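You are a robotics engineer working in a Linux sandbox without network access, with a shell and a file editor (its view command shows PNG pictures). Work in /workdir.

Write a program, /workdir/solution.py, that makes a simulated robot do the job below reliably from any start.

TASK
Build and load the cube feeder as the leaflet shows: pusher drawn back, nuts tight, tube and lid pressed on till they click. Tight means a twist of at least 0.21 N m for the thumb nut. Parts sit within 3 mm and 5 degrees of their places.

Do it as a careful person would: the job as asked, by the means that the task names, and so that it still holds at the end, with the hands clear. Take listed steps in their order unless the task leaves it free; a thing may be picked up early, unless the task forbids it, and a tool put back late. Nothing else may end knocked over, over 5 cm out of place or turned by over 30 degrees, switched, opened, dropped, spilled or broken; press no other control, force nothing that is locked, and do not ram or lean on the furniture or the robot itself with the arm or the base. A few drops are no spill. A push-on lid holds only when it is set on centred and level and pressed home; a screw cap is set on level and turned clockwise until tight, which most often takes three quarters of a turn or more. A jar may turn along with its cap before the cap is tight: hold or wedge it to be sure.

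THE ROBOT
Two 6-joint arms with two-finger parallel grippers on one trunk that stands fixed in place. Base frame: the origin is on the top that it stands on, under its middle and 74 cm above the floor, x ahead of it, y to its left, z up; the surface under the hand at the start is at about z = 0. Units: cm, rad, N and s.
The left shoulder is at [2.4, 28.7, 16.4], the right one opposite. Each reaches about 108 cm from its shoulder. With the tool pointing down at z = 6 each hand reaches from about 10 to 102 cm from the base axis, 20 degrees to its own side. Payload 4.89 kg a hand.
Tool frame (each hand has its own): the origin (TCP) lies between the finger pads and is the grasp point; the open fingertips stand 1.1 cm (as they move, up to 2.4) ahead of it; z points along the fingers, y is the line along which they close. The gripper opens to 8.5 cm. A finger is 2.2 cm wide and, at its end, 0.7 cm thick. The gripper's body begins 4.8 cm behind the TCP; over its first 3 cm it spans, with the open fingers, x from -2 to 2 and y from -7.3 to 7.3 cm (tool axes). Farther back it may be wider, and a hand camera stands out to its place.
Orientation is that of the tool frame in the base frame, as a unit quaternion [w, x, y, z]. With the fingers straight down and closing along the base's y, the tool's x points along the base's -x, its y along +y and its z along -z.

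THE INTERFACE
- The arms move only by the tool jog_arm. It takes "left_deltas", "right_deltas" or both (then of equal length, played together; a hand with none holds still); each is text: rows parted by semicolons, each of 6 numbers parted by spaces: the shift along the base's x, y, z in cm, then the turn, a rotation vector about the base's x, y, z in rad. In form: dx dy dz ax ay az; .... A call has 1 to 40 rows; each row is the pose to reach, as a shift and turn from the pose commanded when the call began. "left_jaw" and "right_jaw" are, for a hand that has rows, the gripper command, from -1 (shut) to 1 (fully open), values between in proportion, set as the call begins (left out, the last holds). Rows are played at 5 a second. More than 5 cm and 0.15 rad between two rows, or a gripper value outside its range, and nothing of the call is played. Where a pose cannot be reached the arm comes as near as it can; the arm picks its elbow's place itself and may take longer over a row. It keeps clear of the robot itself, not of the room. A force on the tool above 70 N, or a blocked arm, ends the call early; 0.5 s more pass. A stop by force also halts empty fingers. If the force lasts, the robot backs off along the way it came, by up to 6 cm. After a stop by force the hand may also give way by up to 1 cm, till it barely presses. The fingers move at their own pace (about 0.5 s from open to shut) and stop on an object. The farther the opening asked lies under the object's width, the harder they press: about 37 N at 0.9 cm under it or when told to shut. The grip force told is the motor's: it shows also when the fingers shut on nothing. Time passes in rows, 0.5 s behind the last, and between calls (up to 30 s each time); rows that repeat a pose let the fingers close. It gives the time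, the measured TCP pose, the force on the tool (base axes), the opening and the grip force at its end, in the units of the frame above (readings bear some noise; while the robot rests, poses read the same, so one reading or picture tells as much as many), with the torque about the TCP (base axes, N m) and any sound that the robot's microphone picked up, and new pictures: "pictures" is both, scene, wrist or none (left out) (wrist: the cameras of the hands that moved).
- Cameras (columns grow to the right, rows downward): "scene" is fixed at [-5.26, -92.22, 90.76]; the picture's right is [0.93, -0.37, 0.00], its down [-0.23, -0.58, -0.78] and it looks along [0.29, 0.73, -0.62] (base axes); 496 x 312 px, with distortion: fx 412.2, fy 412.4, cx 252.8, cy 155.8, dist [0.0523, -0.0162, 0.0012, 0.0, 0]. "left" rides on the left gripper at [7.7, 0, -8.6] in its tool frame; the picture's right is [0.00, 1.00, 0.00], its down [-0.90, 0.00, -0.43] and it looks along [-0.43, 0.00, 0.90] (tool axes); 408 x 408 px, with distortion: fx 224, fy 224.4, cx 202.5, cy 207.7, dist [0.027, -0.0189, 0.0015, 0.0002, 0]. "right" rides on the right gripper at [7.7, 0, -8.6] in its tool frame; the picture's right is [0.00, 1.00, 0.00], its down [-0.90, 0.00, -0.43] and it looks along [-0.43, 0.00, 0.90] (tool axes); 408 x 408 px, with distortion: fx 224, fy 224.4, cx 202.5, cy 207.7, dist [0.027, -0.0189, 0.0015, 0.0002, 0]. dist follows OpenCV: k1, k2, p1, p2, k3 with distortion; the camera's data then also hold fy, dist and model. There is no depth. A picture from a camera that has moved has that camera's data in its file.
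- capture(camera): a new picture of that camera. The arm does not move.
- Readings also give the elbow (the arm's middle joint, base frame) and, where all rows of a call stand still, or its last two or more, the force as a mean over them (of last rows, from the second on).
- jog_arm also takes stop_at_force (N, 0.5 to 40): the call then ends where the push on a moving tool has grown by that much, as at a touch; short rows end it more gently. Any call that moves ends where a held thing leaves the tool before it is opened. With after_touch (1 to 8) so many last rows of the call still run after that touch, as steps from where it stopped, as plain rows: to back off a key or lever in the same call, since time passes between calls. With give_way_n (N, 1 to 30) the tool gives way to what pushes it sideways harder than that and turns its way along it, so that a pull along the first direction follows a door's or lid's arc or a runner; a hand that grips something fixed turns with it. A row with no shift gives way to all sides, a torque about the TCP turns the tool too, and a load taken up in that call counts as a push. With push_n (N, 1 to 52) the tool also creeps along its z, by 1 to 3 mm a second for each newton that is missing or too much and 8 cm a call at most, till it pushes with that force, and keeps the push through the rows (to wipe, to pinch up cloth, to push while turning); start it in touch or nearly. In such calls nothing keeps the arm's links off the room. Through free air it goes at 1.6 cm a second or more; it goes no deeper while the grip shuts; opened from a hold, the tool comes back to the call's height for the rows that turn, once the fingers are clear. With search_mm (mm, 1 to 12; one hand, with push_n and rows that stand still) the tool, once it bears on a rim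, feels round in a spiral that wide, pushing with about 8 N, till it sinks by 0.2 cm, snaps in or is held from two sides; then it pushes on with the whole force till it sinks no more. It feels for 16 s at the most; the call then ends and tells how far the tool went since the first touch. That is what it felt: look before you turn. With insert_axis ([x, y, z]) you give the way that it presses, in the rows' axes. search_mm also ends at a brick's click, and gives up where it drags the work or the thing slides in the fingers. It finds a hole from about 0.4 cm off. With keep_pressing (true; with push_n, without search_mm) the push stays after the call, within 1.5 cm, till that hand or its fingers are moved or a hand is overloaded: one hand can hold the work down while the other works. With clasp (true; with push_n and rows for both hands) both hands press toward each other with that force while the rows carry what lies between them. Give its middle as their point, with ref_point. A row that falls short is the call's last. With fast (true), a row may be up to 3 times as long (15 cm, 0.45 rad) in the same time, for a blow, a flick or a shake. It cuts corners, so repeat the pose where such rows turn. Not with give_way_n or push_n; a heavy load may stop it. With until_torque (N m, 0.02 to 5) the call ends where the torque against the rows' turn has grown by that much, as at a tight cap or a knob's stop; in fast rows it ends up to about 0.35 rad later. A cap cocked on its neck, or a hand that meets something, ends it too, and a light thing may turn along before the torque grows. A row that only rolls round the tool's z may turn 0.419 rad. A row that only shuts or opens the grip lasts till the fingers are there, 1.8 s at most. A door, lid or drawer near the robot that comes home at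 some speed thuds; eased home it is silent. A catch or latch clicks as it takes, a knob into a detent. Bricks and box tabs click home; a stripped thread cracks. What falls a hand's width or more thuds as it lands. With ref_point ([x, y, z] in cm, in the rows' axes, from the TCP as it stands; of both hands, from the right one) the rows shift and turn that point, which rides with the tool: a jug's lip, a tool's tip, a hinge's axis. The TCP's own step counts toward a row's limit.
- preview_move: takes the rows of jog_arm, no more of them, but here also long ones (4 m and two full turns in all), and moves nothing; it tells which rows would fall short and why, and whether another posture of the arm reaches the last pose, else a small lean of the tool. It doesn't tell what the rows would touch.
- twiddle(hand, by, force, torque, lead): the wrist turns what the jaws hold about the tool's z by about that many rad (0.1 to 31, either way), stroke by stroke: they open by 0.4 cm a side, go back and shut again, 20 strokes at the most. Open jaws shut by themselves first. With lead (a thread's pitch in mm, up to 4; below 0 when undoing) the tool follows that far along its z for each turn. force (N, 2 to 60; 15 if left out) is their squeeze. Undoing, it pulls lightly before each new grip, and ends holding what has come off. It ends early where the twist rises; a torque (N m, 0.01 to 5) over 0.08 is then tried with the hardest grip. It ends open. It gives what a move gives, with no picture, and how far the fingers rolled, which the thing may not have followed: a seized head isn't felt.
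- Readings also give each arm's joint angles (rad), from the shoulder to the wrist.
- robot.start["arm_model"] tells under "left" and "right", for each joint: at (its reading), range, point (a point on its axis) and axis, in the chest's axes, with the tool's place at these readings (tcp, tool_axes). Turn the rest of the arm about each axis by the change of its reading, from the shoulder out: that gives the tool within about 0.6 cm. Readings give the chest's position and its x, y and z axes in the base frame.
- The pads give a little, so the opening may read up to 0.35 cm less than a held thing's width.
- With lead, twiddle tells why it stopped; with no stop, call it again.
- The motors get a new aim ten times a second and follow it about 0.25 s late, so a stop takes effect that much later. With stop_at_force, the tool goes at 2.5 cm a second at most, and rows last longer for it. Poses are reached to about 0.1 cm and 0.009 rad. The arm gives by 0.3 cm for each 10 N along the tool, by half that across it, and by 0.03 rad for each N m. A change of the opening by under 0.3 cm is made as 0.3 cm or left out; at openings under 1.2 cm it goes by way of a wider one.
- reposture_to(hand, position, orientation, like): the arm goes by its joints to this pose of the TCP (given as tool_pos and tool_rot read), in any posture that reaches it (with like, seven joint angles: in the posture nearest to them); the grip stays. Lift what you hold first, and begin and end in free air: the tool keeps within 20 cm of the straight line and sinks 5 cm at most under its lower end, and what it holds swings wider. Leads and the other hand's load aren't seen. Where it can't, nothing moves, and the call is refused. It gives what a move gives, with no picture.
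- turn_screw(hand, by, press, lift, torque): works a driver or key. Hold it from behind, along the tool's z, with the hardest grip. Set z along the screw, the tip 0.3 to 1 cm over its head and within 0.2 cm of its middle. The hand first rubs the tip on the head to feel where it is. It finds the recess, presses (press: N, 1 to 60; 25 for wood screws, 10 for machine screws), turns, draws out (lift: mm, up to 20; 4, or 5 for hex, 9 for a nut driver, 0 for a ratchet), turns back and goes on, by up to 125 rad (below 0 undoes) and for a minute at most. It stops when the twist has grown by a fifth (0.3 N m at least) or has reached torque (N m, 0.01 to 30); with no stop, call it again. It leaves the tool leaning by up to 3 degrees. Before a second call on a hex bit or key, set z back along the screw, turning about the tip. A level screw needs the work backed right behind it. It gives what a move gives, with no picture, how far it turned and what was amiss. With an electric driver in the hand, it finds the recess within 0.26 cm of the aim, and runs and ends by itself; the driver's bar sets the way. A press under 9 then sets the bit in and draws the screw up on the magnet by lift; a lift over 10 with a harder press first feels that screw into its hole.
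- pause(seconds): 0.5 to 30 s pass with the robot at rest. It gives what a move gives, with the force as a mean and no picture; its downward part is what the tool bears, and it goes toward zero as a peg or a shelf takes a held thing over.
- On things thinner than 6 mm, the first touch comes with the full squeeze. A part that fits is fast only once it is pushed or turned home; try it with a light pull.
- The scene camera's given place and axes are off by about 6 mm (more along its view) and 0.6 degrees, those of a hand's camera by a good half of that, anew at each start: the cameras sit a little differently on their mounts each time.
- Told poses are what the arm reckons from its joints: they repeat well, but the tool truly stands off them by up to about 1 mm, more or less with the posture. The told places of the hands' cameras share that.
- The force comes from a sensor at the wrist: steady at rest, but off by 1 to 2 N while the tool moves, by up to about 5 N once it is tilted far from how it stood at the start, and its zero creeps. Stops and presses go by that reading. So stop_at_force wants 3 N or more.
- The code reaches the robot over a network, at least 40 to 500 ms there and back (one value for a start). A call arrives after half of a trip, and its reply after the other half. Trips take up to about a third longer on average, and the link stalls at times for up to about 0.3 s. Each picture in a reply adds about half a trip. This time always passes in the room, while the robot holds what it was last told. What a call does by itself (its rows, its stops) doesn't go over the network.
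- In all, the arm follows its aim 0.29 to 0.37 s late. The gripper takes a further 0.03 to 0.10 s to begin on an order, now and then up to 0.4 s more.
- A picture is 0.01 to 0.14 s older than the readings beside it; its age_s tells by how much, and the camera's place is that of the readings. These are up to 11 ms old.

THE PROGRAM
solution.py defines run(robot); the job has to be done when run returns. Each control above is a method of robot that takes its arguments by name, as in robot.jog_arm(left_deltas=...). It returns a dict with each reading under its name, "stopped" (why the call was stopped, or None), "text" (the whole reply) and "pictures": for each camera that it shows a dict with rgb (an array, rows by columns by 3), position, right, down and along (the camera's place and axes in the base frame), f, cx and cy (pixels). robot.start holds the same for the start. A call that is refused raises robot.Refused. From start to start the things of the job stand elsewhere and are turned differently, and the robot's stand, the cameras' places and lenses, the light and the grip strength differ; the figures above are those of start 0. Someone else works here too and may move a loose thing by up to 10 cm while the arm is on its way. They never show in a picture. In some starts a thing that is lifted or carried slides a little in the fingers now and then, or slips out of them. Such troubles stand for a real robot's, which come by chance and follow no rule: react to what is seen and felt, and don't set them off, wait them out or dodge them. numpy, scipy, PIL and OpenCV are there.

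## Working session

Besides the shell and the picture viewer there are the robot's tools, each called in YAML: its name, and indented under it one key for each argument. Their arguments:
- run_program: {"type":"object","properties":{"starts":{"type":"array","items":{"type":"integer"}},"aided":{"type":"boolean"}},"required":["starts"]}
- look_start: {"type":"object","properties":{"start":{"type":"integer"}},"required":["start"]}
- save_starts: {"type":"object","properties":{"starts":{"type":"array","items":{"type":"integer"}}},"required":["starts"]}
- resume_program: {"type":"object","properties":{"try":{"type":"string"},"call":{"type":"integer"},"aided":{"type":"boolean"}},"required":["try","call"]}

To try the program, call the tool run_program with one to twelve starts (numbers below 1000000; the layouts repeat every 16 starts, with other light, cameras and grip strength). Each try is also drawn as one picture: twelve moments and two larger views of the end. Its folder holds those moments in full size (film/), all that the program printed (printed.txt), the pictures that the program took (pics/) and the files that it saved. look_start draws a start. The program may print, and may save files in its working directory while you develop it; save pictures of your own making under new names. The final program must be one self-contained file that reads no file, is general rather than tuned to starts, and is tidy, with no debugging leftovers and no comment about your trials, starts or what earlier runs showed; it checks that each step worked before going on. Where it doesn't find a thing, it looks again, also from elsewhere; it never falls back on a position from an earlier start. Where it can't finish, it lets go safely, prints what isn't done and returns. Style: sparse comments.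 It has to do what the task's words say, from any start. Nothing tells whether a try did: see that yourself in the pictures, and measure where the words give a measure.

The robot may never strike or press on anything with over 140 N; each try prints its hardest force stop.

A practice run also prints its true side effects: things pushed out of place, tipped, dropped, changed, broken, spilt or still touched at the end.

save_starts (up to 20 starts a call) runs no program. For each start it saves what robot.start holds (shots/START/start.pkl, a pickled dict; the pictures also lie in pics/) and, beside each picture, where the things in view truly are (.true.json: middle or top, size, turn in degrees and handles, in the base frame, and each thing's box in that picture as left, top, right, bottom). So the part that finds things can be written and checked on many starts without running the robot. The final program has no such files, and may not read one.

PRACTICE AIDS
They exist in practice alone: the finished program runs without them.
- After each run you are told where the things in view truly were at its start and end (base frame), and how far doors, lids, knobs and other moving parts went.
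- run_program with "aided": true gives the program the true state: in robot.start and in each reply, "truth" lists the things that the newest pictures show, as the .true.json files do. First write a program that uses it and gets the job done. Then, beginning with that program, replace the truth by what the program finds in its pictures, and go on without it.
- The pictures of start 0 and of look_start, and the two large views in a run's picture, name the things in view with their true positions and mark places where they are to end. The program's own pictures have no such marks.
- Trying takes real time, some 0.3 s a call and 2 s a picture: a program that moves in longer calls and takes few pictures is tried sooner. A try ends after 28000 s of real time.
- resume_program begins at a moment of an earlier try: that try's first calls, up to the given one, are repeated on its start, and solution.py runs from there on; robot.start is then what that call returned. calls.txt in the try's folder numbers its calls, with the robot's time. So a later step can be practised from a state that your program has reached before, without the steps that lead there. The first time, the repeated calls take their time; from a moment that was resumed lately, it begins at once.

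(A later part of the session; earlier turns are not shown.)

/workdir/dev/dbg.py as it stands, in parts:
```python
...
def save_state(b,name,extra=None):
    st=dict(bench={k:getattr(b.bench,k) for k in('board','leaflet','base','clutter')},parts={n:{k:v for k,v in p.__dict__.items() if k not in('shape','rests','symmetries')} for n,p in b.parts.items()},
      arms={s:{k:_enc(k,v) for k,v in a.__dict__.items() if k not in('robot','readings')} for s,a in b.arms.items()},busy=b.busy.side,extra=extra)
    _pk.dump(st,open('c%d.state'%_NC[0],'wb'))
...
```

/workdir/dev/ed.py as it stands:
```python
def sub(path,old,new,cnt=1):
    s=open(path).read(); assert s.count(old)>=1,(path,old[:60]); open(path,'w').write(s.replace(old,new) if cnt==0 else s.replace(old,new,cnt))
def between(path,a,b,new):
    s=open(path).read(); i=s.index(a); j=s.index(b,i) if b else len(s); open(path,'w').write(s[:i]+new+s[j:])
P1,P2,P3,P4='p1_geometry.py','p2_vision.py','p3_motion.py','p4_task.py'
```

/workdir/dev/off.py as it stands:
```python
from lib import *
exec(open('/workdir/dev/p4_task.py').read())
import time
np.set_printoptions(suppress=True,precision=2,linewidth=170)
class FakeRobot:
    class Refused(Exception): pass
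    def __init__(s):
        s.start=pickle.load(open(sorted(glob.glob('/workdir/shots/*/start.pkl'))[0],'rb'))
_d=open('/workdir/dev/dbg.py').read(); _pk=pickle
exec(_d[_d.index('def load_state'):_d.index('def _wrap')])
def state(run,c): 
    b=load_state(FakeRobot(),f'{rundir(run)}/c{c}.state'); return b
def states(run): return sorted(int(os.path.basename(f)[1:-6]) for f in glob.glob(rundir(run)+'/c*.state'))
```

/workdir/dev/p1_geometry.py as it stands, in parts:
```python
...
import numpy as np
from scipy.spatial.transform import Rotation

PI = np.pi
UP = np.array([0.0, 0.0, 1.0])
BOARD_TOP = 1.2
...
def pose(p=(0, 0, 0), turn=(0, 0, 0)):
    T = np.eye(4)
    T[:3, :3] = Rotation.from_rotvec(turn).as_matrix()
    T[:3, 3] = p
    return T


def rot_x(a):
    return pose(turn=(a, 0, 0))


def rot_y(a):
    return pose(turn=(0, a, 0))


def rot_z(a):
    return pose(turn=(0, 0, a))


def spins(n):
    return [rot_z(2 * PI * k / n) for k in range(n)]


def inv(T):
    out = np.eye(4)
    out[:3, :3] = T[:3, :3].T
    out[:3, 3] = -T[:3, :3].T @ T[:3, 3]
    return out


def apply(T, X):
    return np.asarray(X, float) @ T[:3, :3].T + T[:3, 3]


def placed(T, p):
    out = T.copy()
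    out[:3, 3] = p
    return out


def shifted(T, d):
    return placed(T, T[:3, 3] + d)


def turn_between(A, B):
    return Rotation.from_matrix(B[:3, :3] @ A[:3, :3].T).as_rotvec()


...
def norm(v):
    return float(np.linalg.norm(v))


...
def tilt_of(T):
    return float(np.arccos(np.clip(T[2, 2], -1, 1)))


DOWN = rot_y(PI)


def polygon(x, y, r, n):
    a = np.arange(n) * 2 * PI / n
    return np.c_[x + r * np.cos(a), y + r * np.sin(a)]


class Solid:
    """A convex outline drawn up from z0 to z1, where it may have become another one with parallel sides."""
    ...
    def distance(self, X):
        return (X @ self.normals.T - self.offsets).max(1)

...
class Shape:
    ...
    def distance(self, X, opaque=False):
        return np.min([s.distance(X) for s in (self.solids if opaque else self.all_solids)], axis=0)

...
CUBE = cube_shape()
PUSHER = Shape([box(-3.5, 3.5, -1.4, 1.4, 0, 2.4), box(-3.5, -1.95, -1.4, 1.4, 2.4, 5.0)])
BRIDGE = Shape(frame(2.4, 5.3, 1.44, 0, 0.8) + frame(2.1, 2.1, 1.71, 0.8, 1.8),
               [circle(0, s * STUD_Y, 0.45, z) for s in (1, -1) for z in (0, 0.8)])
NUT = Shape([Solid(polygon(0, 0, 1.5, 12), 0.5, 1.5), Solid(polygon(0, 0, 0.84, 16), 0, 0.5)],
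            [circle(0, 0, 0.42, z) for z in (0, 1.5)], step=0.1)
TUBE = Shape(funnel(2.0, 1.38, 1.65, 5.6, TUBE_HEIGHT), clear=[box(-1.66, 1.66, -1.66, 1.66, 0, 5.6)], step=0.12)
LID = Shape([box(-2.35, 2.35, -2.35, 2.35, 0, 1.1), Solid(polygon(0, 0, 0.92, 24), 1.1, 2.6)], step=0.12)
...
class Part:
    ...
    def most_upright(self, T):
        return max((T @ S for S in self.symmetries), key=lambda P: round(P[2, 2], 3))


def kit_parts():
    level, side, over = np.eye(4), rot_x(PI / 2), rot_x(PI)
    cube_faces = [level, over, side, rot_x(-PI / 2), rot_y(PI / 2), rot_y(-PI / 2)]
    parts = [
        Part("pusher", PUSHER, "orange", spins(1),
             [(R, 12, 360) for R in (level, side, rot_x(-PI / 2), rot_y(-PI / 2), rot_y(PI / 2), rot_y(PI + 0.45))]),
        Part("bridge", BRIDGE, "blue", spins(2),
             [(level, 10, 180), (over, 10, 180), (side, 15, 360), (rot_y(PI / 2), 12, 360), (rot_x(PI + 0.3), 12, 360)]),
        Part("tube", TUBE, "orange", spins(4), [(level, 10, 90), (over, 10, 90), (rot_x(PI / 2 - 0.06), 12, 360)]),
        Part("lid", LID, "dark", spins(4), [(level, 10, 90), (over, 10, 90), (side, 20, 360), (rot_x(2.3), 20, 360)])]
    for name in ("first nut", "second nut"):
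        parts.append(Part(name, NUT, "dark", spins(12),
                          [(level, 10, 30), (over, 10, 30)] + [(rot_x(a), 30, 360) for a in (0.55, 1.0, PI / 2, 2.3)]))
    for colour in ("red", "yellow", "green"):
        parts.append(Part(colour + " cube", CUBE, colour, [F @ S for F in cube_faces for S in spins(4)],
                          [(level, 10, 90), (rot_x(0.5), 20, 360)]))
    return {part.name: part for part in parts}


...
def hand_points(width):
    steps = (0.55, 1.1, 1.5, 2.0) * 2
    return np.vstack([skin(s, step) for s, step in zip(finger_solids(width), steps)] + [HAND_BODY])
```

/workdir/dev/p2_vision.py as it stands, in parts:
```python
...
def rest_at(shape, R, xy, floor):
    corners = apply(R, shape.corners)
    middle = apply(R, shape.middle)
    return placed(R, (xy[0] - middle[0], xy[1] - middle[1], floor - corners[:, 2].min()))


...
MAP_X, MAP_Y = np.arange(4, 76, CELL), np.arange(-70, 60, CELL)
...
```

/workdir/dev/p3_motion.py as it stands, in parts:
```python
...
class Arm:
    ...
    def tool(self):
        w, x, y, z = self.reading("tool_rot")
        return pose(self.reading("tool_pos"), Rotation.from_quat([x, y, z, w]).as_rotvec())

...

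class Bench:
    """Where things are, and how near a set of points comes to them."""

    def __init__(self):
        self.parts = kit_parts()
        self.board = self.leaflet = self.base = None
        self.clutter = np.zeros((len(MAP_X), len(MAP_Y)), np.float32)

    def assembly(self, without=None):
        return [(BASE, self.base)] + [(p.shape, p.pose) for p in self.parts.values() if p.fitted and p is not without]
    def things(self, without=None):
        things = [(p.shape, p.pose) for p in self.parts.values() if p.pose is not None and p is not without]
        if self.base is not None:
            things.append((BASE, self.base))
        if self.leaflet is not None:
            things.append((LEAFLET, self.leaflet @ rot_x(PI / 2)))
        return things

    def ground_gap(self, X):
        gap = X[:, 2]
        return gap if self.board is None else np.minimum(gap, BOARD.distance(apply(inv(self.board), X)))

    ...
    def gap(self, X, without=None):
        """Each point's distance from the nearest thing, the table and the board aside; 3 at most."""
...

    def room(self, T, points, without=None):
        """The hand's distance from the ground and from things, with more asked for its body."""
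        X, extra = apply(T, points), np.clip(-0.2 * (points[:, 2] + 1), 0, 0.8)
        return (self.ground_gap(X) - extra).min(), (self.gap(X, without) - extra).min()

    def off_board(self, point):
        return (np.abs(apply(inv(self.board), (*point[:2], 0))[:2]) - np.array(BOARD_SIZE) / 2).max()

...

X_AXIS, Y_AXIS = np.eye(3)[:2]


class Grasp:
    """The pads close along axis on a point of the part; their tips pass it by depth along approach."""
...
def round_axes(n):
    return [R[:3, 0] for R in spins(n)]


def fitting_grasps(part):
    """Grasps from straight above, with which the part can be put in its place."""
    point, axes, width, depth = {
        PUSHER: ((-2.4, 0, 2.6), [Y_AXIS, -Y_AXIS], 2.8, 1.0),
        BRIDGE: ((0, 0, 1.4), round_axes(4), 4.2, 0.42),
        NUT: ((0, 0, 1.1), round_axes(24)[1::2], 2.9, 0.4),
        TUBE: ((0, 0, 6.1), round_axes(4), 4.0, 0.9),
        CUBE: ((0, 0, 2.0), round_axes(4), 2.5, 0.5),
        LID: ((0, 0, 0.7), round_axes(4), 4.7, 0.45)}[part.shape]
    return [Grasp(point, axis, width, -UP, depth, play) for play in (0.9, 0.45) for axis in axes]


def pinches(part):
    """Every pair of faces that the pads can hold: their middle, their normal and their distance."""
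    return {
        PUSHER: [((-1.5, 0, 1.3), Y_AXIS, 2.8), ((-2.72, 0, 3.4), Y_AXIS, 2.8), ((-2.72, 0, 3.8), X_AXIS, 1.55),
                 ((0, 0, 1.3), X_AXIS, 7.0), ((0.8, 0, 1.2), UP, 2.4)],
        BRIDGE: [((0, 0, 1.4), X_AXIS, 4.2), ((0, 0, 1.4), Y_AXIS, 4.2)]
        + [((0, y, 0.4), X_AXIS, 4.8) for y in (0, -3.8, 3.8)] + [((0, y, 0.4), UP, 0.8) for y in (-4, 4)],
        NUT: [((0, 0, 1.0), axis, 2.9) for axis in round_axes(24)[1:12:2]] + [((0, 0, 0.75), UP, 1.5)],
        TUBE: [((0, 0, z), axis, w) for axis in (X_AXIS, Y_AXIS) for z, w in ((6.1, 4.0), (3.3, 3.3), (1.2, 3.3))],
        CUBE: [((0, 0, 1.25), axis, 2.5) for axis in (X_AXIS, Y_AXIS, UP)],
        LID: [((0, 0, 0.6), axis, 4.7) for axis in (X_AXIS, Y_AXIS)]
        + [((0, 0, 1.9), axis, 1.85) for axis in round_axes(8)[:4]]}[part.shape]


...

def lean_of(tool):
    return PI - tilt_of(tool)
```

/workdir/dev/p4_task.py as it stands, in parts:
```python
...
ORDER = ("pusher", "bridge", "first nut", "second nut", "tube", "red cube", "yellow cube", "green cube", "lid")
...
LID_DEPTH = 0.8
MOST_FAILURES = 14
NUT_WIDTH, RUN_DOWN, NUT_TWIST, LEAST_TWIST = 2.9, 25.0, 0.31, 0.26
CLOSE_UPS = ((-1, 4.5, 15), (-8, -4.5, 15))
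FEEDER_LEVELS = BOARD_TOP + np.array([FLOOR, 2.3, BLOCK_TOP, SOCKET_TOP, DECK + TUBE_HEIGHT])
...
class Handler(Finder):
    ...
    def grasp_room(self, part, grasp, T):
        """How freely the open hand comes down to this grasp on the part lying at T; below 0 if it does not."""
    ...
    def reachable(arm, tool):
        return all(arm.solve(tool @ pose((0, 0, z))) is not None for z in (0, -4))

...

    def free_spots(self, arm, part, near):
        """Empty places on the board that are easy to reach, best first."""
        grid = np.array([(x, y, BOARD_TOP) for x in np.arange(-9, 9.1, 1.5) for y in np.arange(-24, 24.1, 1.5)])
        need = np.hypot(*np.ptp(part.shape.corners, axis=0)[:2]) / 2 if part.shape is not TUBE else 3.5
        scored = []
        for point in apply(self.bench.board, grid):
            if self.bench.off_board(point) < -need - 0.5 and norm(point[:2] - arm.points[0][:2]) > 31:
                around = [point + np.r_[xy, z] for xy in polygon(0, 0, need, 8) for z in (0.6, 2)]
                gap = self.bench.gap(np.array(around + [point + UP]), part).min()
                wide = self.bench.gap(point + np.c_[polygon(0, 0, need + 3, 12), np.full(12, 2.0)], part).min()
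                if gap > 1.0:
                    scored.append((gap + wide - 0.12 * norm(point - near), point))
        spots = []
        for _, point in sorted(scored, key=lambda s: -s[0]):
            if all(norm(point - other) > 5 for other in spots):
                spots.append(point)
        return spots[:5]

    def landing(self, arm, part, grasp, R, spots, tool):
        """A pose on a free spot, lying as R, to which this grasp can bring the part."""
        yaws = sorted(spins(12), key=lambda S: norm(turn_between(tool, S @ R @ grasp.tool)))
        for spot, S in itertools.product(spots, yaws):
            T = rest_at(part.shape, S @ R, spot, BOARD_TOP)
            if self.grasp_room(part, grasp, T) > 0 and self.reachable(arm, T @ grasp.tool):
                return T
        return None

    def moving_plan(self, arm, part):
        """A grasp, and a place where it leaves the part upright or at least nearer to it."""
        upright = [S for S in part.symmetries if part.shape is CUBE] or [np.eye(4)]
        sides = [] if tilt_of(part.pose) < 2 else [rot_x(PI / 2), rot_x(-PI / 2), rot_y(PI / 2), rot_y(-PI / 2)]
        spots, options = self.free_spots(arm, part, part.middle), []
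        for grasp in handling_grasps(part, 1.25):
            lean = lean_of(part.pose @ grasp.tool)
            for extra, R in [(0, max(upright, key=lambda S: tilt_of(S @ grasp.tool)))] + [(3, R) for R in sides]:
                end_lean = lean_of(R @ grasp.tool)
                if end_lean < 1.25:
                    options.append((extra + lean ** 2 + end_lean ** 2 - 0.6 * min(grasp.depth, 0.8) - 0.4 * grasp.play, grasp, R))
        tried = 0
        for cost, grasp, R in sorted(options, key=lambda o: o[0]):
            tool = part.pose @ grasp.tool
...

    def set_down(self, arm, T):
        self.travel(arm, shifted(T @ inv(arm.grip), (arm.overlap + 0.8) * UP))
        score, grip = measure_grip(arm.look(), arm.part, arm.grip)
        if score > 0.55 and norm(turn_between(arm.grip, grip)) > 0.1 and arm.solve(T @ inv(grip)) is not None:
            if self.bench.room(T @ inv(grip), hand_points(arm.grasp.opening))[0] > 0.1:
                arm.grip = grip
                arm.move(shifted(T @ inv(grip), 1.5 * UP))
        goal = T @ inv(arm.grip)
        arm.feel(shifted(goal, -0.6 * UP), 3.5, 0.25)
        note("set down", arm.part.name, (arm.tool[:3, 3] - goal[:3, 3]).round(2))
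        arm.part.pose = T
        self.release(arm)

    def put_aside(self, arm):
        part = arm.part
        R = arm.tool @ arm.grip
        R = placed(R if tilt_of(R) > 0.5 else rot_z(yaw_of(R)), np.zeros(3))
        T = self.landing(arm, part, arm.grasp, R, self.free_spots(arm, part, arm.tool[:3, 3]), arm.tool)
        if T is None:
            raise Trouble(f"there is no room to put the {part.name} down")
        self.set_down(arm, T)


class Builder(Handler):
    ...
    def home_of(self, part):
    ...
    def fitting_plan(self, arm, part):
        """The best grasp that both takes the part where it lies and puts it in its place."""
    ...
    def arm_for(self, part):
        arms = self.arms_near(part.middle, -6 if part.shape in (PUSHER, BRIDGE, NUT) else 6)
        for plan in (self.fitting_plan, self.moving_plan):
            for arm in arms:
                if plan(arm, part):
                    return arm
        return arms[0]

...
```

```bash
cd /workdir/dev; python3 - <<'E'
from ed import *
between(P3,"def pinches(part):","def lean_of",'''def pinches(shape):
    """Every pair of faces that the pads can hold: their middle, their normal and their distance."""
    return {
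        PUSHER: [((-1.5, 0, 1.3), Y_AXIS, 2.8), ((-2.72, 0, 3.4), Y_AXIS, 2.8), ((-2.72, 0, 3.8), X_AXIS, 1.55),
                 ((0, 0, 1.3), X_AXIS, 7.0), ((-0.6, 0, 1.2), UP, 2.4), ((1.5, 0, 1.2), UP, 2.4),
                 ((1.5, 0, 1.2), Y_AXIS, 2.8)],
        BRIDGE: [((0, 0, 1.4), X_AXIS, 4.2), ((0, 0, 1.4), Y_AXIS, 4.2)]
        + [((0, y, 0.4), X_AXIS, 4.8) for y in (0, -3.8, 3.8)] + [((0, y, 0.4), UP, 0.8) for y in (-4, 4)],
        NUT: [((0, 0, 1.0), axis, 2.9) for axis in round_axes(24)[1:12:2]] + [((0, 0, 0.75), UP, 1.5)],
        TUBE: [((0, 0, z), axis, w) for axis in (X_AXIS, Y_AXIS) for z, w in ((6.1, 4.0), (3.3, 3.3), (1.2, 3.3))],
        CUBE: [((0, 0, 1.25), axis, 2.5) for axis in (X_AXIS, Y_AXIS, UP)],
        LID: [((0, 0, 0.6), axis, 4.7) for axis in (X_AXIS, Y_AXIS)]
        + [((0, 0, 1.9), axis, 1.85) for axis in round_axes(8)[:4]]}[shape]


@functools.cache
def handling_grasps(shape):
    """Grasps from all round each pinch, for setting a part down elsewhere or another way up."""
    grasps = []
    for point, axis, width in pinches(shape):
        first = X_AXIS if abs(axis[2]) > 0.5 else -UP
        shut = hand_points(width + 0.25)
        for lean, depth in itertools.product(np.radians(np.arange(0, 360, 15)), (1.0, 0.6, 0.3, 0.05)):
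            approach = pose(turn=axis * lean)[:3, :3] @ first
            if shape.distance(apply(Grasp(point, axis, width, approach, depth).tool, shut)).min() > 0.02:
                grasps += [Grasp(point, s * axis, width, approach, depth, play) for s in (1, -1) for play in (0.8, 0.4)]
    return grasps


''')
sub(P3,"        self.clutter = np.zeros((len(MAP_X), len(MAP_Y)), np.float32)\n","        self.clutter = np.zeros((len(MAP_X), len(MAP_Y)), np.float32)\n        self.bad_spots = []\n")
between(P4,"    def free_spots(","    def set_down(",'''    def free_spots(self, arm, part, near):
        """Empty places on the board that are easy to reach, best first."""
        bench = self.bench
        grid = apply(bench.board, list(itertools.product(np.arange(-19, 19.1), np.arange(-34, 34.1), [BOARD_TOP])))
        taken = [*grid[np.minimum(bench.gap(grid + 0.6 * UP, part), bench.gap(grid + 3 * UP, part)) < 0.5], *bench.bad_spots]
        need = norm(np.ptp(part.shape.corners, axis=0)[:2]) / 2 if part.shape is not TUBE else 3.5
        scored = []
        for point, clearance in zip(grid, cKDTree(taken).query(grid)[0]):
            if clearance > need + 0.3 and bench.off_board(point) < -need and norm(point[:2] - arm.points[0][:2]) > 31:
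                scored.append((min(clearance - need, 4.5) - 0.12 * norm(point - near), point))
        spots = []
        for _, point in sorted(scored, key=lambda s: -s[0]):
            if all(norm(point - other) > 5 for other in spots):
                spots.append(point)
        return spots[:5]

    def landings(self, arm, part, grasp, R, spots, tool):
        """Poses on the free spots, lying as R, to which this grasp can bring the part."""
        yaws = sorted(spins(12), key=lambda S: norm(turn_between(tool, S @ R @ grasp.tool)))
        for spot, S in itertools.product(spots, yaws):
            T = rest_at(part.shape, S @ R, spot, BOARD_TOP)
            if self.grasp_room(part, grasp, T) > 0 and self.reachable(arm, T @ grasp.tool):
                yield T

    def transfers(self, arm, part, T, rests):
        """Grasps that take the part lying at T and can lay it in one of these rests, best first."""
        options = []
        for grasp, R in itertools.product(handling_grasps(part.shape), rests):
            leans = np.array([lean_of(T @ grasp.tool), lean_of(R @ grasp.tool)])
            if leans.max() < MOST_LEAN:
                cost = leans @ leans - 0.6 * min(grasp.depth, 0.8) - 0.4 * grasp.play + 0.04 * grasp.width
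                options.append((cost, grasp, R))
        for _, grasp, R in sorted(options, key=lambda o: o[0]):
            end = rest_at(part.shape, R, self.bench.board[:2, 3], BOARD_TOP) @ grasp.tool
            if self.bench.headroom(end, hand_points(grasp.opening)) > 0.15 and self.grasp_room(part, grasp, T) > 0:
                if self.reachable(arm, T @ grasp.tool):
                    yield grasp, R

    def moving_plan(self, arm, part):
        """A grasp, and a place where it leaves the part upright, or lying so that it can be stood up from there."""
        stages = [FACES] if part.shape is CUBE else [FACES[:1], FACES[2:], FACES[1:2]]
        spots = self.free_spots(arm, part, part.middle)
        for stage, rests in enumerate(stages):
            for grasp, R in itertools.islice(self.transfers(arm, part, part.pose, rests), 0, 20, 2):
                for T in itertools.islice(self.landings(arm, part, grasp, R, spots, part.pose @ grasp.tool), 12):
                    if stage == 0 or any(self.transfers(arm, part, T, stages[stage - 1])):
                        return grasp, T
        return None

''')
sub(P4,"T = self.landing(arm, part, arm.grasp, R, self.free_spots(arm, part, arm.tool[:3, 3]), arm.tool)","T = next(self.landings(arm, part, arm.grasp, R, self.free_spots(arm, part, arm.tool[:3, 3]), arm.tool), None)")
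sub(P4,"MOST_FAILURES = 14\n","MOST_FAILURES = 14\nMOST_LEAN = 1.32\n")
sub(P1,"from scipy.spatial.transform","from scipy.spatial import cKDTree\nfrom scipy.spatial.transform")
sub(P1,"DOWN = rot_y(PI)\n","DOWN = rot_y(PI)\nFACES = [np.eye(4), rot_x(PI), rot_x(PI / 2), rot_x(-PI / 2), rot_y(PI / 2), rot_y(-PI / 2)]\n")
sub(P1,"""    level, side, over = np.eye(4), rot_x(PI / 2), rot_x(PI)
    cube_faces = [level, over, side, rot_x(-PI / 2), rot_y(PI / 2), rot_y(-PI / 2)]
""","""    level, over, side = FACES[:3]
""")
sub(P1,"for F in cube_faces","for F in FACES")
sub(P1,"(level, side, rot_x(-PI / 2), rot_y(-PI / 2), rot_y(PI / 2), rot_y(PI + 0.45))","(level, *FACES[2:], rot_y(PI + 0.45))")
between(P3,"    def room(","    def off_board",'''    def headroom(self, T, points):
        return (self.ground_gap(apply(T, points)) - body_margin(points)).min()

    def room(self, T, points, without=None):
        """The hand's distance from the ground and from things."""
        return self.headroom(T, points), (self.gap(apply(T, points), without) - body_margin(points)).min()

''')
sub(P3,"class Bench:","def body_margin(points):\n    return np.clip(-0.2 * (points[:, 2] + 1), 0, 0.8)\n\n\nclass Bench:")
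sub(P4,"self.bench.room(T @ inv(grip), hand_points(arm.grasp.opening))[0] > 0.1","self.bench.headroom(T @ inv(grip), hand_points(arm.grasp.opening)) > 0.1")
sub('dbg.py',"('board','leaflet','base','clutter')","('board','leaflet','base','clutter','bad_spots')")
E
cat > mc.py <<'E'
# Monte Carlo: random fallen poses, can the part be brought to a fitting plan?
from off import *
rng=np.random.default_rng(int(sys.argv[1])); N=int(sys.argv[2]); only=sys.argv[3:] 
runs=['021_start%d'%k for k in(2,6,9,12,13,14)]
stat={}
for it in range(N):
    run=rng.choice(runs); b=state(run,states(run)[0]); bench=b.bench
    name=rng.choice(only or ORDER); k=ORDER.index(name); p=b.parts[name]
    if any(q.pose is None for q in b.parts.values()): continue
    for n in ORDER[:k]: q=b.parts[n]; q.pose=b.home_of(q); q.fitted=True
    for _ in range(200):
        R=p.rests[0] if rng.random()<.15 else None
        fam=sorted({tuple(np.round(S[2,:3],2)) for S in p.rests}); f=fam[rng.integers(len(fam))]
        R=rot_z(rng.uniform(0,7))@next(S for S in p.rests if tuple(np.round(S[2,:3],2))==f)
        s=rng.random(); xy=(s*p.middle+(1-s)*bench.base[:3,3])[:2]+rng.normal(0,4,2)
        T=rest_at(p.shape,R,xy,BOARD_TOP); T=shifted(T,-bench.ground_gap(apply(T,p.shape.hull)).min()*UP)
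        if bench.gap(apply(T,p.shape.hull),p).min()>0.05 and xy[0]>16: break
    p.pose=p.most_upright(T); T0=p.pose; t=time.time(); hops=0; ok=False
    for hops in range(5):
        arm=b.arm_for(p)
        if b.fitting_plan(arm,p): ok=True; break
        plan=b.moving_plan(arm,p)
        if not plan: break
        p.pose=p.most_upright(plan[1])
    key=(name.split()[-1],round(np.degrees(tilt_of(T0))/10)*10); stat.setdefault(key,[]).append((ok,hops,time.time()-t))
    if not ok: print('FAIL',run,name,'hops',hops,'tilt',round(np.degrees(tilt_of(T0))),'at',apply(T0,p.shape.middle),'gap',round(bench.gap(apply(T0,p.shape.hull),p).min(),2),'in base',apply(inv(bench.base),apply(T0,p.shape.middle))[:2],flush=True)
for k in sorted(stat): a=np.array(stat[k]); print(k,len(a),'ok',a[:,0].sum(),'hops %.1f'%a[:,1].mean(),'t %.1f %.1f'%(a[:,2].mean(),a[:,2].max()))
E
export OMP_NUM_THREADS=1; (timeout 500 python3 mc.py 1 70 > /tmp/a.txt &  timeout 500 python3 mc.py 2 70 > /tmp/b.txt; wait); cat /tmp/a.txt /tmp/b.txt
```

```text
FAIL 021_start9 second nut hops 0 tilt 132 at [28.38 -0.91  2.81] gap 1.76 in base [-3.98 -8.62]
FAIL 021_start9 second nut hops 0 tilt 132 at [29.14 -6.95  2.81] gap 0.67 in base [ 2.06 -7.84]
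FAIL 021_start2 first nut hops 0 tilt 132 at [44.62 15.6   2.81] gap 3.0 in base [23.62 11.92]
FAIL 021_start2 lid hops 4 tilt 180 at [ 25.36 -16.71   2.5 ] gap 0.51 in base [-8.02 -8.42]
FAIL 021_start9 first nut hops 0 tilt 132 at [47.   -2.17  2.81] gap 2.81 in base [-2.75 10.01]
FAIL 021_start6 second nut hops 0 tilt 57 at [23.18 -0.23  2.6 ] gap 0.37 in base [-9.79 -0.41]
FAIL 021_start14 second nut hops 0 tilt 132 at [27.14  1.85  2.82] gap 0.3 in base [10.29  4.96]
FAIL 021_start14 first nut hops 0 tilt 90 at [32.12 -7.22  2.7 ] gap 1.92 in base [0.71 8.87]
FAIL 021_start13 lid hops 4 tilt 180 at [ 40.61 -33.39   2.5 ] gap 3.0 in base [17.68  4.37]
FAIL 021_start12 second nut hops 0 tilt 180 at [26.68  4.67  1.95] gap 3.0 in base [14.87  2.06]
('bridge', 0) 2 ok 2.0 hops 0.0 t 0.0 0.1
('bridge', 90) 2 ok 2.0 hops 1.5 t 1.0 1.9
('bridge', 160) 1 ok 1.0 hops 2.0 t 0.9 0.9
('bridge', 180) 2 ok 2.0 hops 2.0 t 0.5 0.5
('cube', 0) 12 ok 12.0 hops 0.0 t 0.1 0.1
('cube', 30) 12 ok 12.0 hops 1.0 t 0.4 0.7
('lid', 0) 1 ok 1.0 hops 1.0 t 0.4 0.4
('lid', 90) 2 ok 2.0 hops 1.5 t 0.5 0.8
('lid', 130) 1 ok 1.0 hops 2.0 t 0.5 0.5
('lid', 180) 3 ok 1.0 hops 3.3 t 8.0 21.3
('nut', 0) 2 ok 2.0 hops 0.0 t 0.1 0.1
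('nut', 30) 5 ok 5.0 hops 1.0 t 0.5 1.0
('nut', 60) 4 ok 3.0 hops 0.8 t 1.0 2.9
('nut', 90) 1 ok 0.0 hops 0.0 t 45.3 45.3
('nut', 130) 5 ok 0.0 hops 0.0 t 33.9 90.4
('nut', 180) 1 ok 0.0 hops 0.0 t 104.5 104.5
('pusher', 0) 1 ok 1.0 hops 0.0 t 0.0 0.0
('pusher', 90) 3 ok 3.0 hops 1.0 t 0.3 0.4
('pusher', 150) 2 ok 2.0 hops 2.0 t 0.6 0.6
('tube', 0) 4 ok 4.0 hops 0.0 t 0.1 0.1
('tube', 90) 1 ok 1.0 hops 1.0 t 0.9 0.9
('tube', 180) 3 ok 3.0 hops 2.0 t 0.7 0.8
FAIL 021_start14 first nut hops 0 tilt 90 at [24.88 -4.23  2.7 ] gap 1.07 in base [ 8.21 11.11]
FAIL 021_start2 first nut hops 0 tilt 90 at [37.03  5.54  2.7 ] gap 2.43 in base [12.34  6.3 ]
FAIL 021_start9 first nut hops 0 tilt 132 at [46.97  3.56  2.81] gap 3.0 in base [-8.48  9.97]
FAIL 021_start13 second nut hops 0 tilt 90 at [ 44.13 -12.68   2.7 ] gap 1.28 in base [-3.    8.04]
FAIL 021_start6 first nut hops 0 tilt 90 at [34.41 15.22  2.7 ] gap 3.0 in base [ 2.71 14.03]
FAIL 021_start12 second nut hops 0 tilt 132 at [27.45  3.65  2.82] gap 3.0 in base [13.67  2.47]
FAIL 021_start6 second nut hops 0 tilt 132 at [16.88 -1.54  1.77] gap 3.0 in base [-16.18  -1.18]
('bridge', 0) 3 ok 3.0 hops 0.0 t 0.0 0.0
('bridge', 90) 2 ok 2.0 hops 1.5 t 0.6 1.0
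('bridge', 160) 1 ok 1.0 hops 2.0 t 1.6 1.6
('cube', 0) 10 ok 10.0 hops 0.0 t 0.0 0.1
('cube', 30) 14 ok 14.0 hops 1.0 t 0.4 1.1
('lid', 0) 3 ok 3.0 hops 0.0 t 0.1 0.1
('lid', 90) 4 ok 4.0 hops 2.0 t 0.8 1.1
('lid', 130) 2 ok 2.0 hops 2.0 t 0.9 1.4
('lid', 180) 3 ok 3.0 hops 2.3 t 1.2 1.8
('nut', 0) 3 ok 3.0 hops 0.0 t 0.2 0.2
('nut', 30) 1 ok 1.0 hops 1.0 t 0.3 0.3
('nut', 60) 3 ok 3.0 hops 1.0 t 0.4 0.7
('nut', 90) 4 ok 0.0 hops 0.0 t 41.2 42.9
('nut', 130) 3 ok 0.0 hops 0.0 t 27.4 48.3
('pusher', 0) 4 ok 4.0 hops 0.0 t 0.0 0.0
('pusher', 90) 4 ok 4.0 hops 1.2 t 0.4 1.1
('tube', 0) 4 ok 4.0 hops 0.0 t 0.1 0.1
('tube', 90) 1 ok 1.0 hops 2.0 t 0.7 0.7
('tube', 180) 1 ok 1.0 hops 2.0 t 1.1 1.1
```

```bash
cd /workdir/dev; grep -n "def transfers\|def landings\|def moving_plan\|MOST_LEAN" p4_task.py; python3 - <<'E'
from ed import *
sub(P1,'''def polygon(x, y, r, n):
    a = np.arange(n) * 2 * PI / n
''','''def polygon(x, y, r, n, phase=0.0):
    a = (np.arange(n) + phase) * 2 * PI / n
''')
sub(P1,"Solid(polygon(0, 0, 1.5, 12), 0.5, 1.5)","Solid(polygon(0, 0, 1.5, 12, 0.5), 0.5, 1.5)")
sub(P3,"NUT: ((0, 0, 1.1), round_axes(24)[1::2], 2.9, 0.4)","NUT: ((0, 0, 1.1), round_axes(12), 2.9, 0.4)")
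sub(P3,"NUT: [((0, 0, 1.0), axis, 2.9) for axis in round_axes(24)[1:12:2]] + [((0, 0, 0.75), UP, 1.5)],",
 "NUT: [((0, 0, z), axis, 2.9) for axis in round_axes(12)[:6] for z in (0.72, 1.1)] + [((0, 0, 0.75), UP, 1.5)],")
sub(P2,'''    corners = apply(R, shape.corners)
    middle = apply(R, shape.middle)
    return placed(R, (xy[0] - middle[0], xy[1] - middle[1], floor - corners[:, 2].min()))
''','''    middle = apply(R, shape.middle)
    return shifted(R, (xy[0] - middle[0], xy[1] - middle[1], floor - apply(R, shape.corners)[:, 2].min()))
''')
sub(P1,'''        return max((T @ S for S in self.symmetries), key=lambda P: round(P[2, 2], 3))
''','''        if self.shape is NUT and abs(T[2, 2]) < 0.99:
            return T @ rot_z(-np.arctan2(T[2, 0], T[2, 1]))  # it lies on one of its flats
        return max((T @ S for S in self.symmetries), key=lambda P: round(P[2, 2], 3))
''')
sub(P3,'''def lean_of(tool):
    return PI - tilt_of(tool)
''','''def lean_of(tool):
    return PI - tilt_of(tool)


@functools.cache
def lay_downs(part, stage):
    """Grasps, each with a rest in which it can lay the part on level ground: upright, on a side or upside down."""
    rests = {tuple((F @ S)[2, :3].round(2)): F @ S for F in (FACES[:1], FACES[2:], FACES[1:2])[stage] for S in part.symmetries}
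    pairs = []
    for R in (rest_at(part.shape, R, (0, 0), 0) for R in rests.values()):
        for grasp in handling_grasps(part.shape):
            tool, points = R @ grasp.tool, hand_points(grasp.opening)
            if lean_of(tool) < MOST_LEAN and (apply(tool, points)[:, 2] - body_margin(points)).min() > 0.13:
                pairs.append((grasp, R))
    return pairs
''')
sub(P3,"X_AXIS, Y_AXIS = np.eye(3)[:2]\n","X_AXIS, Y_AXIS = np.eye(3)[:2]\nMOST_LEAN = 1.32\n")
sub(P4,"MOST_LEAN = 1.32\n","")
between(P4,"    def transfers(","    def set_down(",'''    def transfers(self, arm, part, T, stage, patience):
        """Grasps that take the part lying at T, each with a rest in which it can lay it down, best first."""
        options = []
        for grasp, R in lay_downs(part, stage):
            lean = lean_of(T @ grasp.tool)
            if lean < MOST_LEAN and self.bench.headroom(T @ grasp.tool, hand_points(grasp.opening)) > 0.12:
                cost = lean ** 2 + lean_of(R @ grasp.tool) ** 2 - min(grasp.depth, 0.8) - 0.4 * grasp.play + 0.04 * grasp.width
                options.append((cost, grasp, R))
        roomy = (o[1:] for o in sorted(options, key=lambda o: o[0]) if self.grasp_room(part, o[1], T) > 0)
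        return (o for o in itertools.islice(roomy, patience) if self.reachable(arm, T @ o[0].tool))

    def moving_plan(self, arm, part):
        """A grasp, and a place where it leaves the part upright, or lying so that it can be stood up from there."""
        spots = self.free_spots(arm, part, part.middle)
        for stage in range(1 if part.shape is CUBE else 3):
            for grasp, R in itertools.islice(self.transfers(arm, part, part.pose, stage, 100), 6):
                for T in itertools.islice(self.landings(arm, part, grasp, R, spots, part.pose @ grasp.tool), 12):
                    if stage == 0 or any(self.transfers(arm, part, T, stage - 1, 10)):
                        return grasp, T
        return None

''')
E
export OMP_NUM_THREADS=1; (timeout 500 python3 mc.py 1 40 "first nut" "second nut" > /tmp/a.txt &  timeout 500 python3 mc.py 2 50 lid bridge pusher tube > /tmp/b.txt; wait); cat /tmp/a.txt /tmp/b.txt
```

```text
9:MOST_LEAN = 1.32
431:    def landings(self, arm, part, grasp, R, spots, tool):
439:    def transfers(self, arm, part, T, rests):
444:            if leans.max() < MOST_LEAN:
453:    def moving_plan(self, arm, part):
('nut', 0) 7 ok 7.0 hops 0.0 t 0.1 0.1
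('nut', 30) 7 ok 7.0 hops 1.0 t 0.5 1.0
('nut', 60) 3 ok 3.0 hops 1.0 t 0.7 0.8
('nut', 90) 5 ok 5.0 hops 1.8 t 1.5 2.0
('nut', 130) 8 ok 8.0 hops 2.0 t 1.6 1.8
('nut', 180) 10 ok 10.0 hops 2.0 t 1.5 1.9
FAIL 021_start12 bridge hops 4 tilt 180 at [32.33 30.54  1.99] gap 0.69 in base [ 24.75 -22.51]
('bridge', 0) 6 ok 6.0 hops 0.0 t 0.0 0.0
('bridge', 90) 5 ok 5.0 hops 1.8 t 0.6 1.0
('bridge', 160) 2 ok 2.0 hops 2.0 t 0.4 0.5
('bridge', 180) 3 ok 2.0 hops 2.7 t 1.7 4.3
('lid', 0) 2 ok 2.0 hops 0.0 t 0.0 0.1
('lid', 90) 1 ok 1.0 hops 2.0 t 0.5 0.5
('lid', 130) 1 ok 1.0 hops 2.0 t 0.6 0.6
('lid', 180) 1 ok 1.0 hops 2.0 t 0.5 0.5
('pusher', 0) 3 ok 3.0 hops 0.0 t 0.0 0.0
('pusher', 90) 12 ok 12.0 hops 1.1 t 0.3 0.6
('pusher', 150) 3 ok 3.0 hops 2.0 t 0.5 0.6
('tube', 0) 6 ok 6.0 hops 0.0 t 0.1 0.1
('tube', 90) 3 ok 3.0 hops 1.0 t 0.5 1.1
('tube', 180) 2 ok 2.0 hops 2.0 t 0.6 0.7
```

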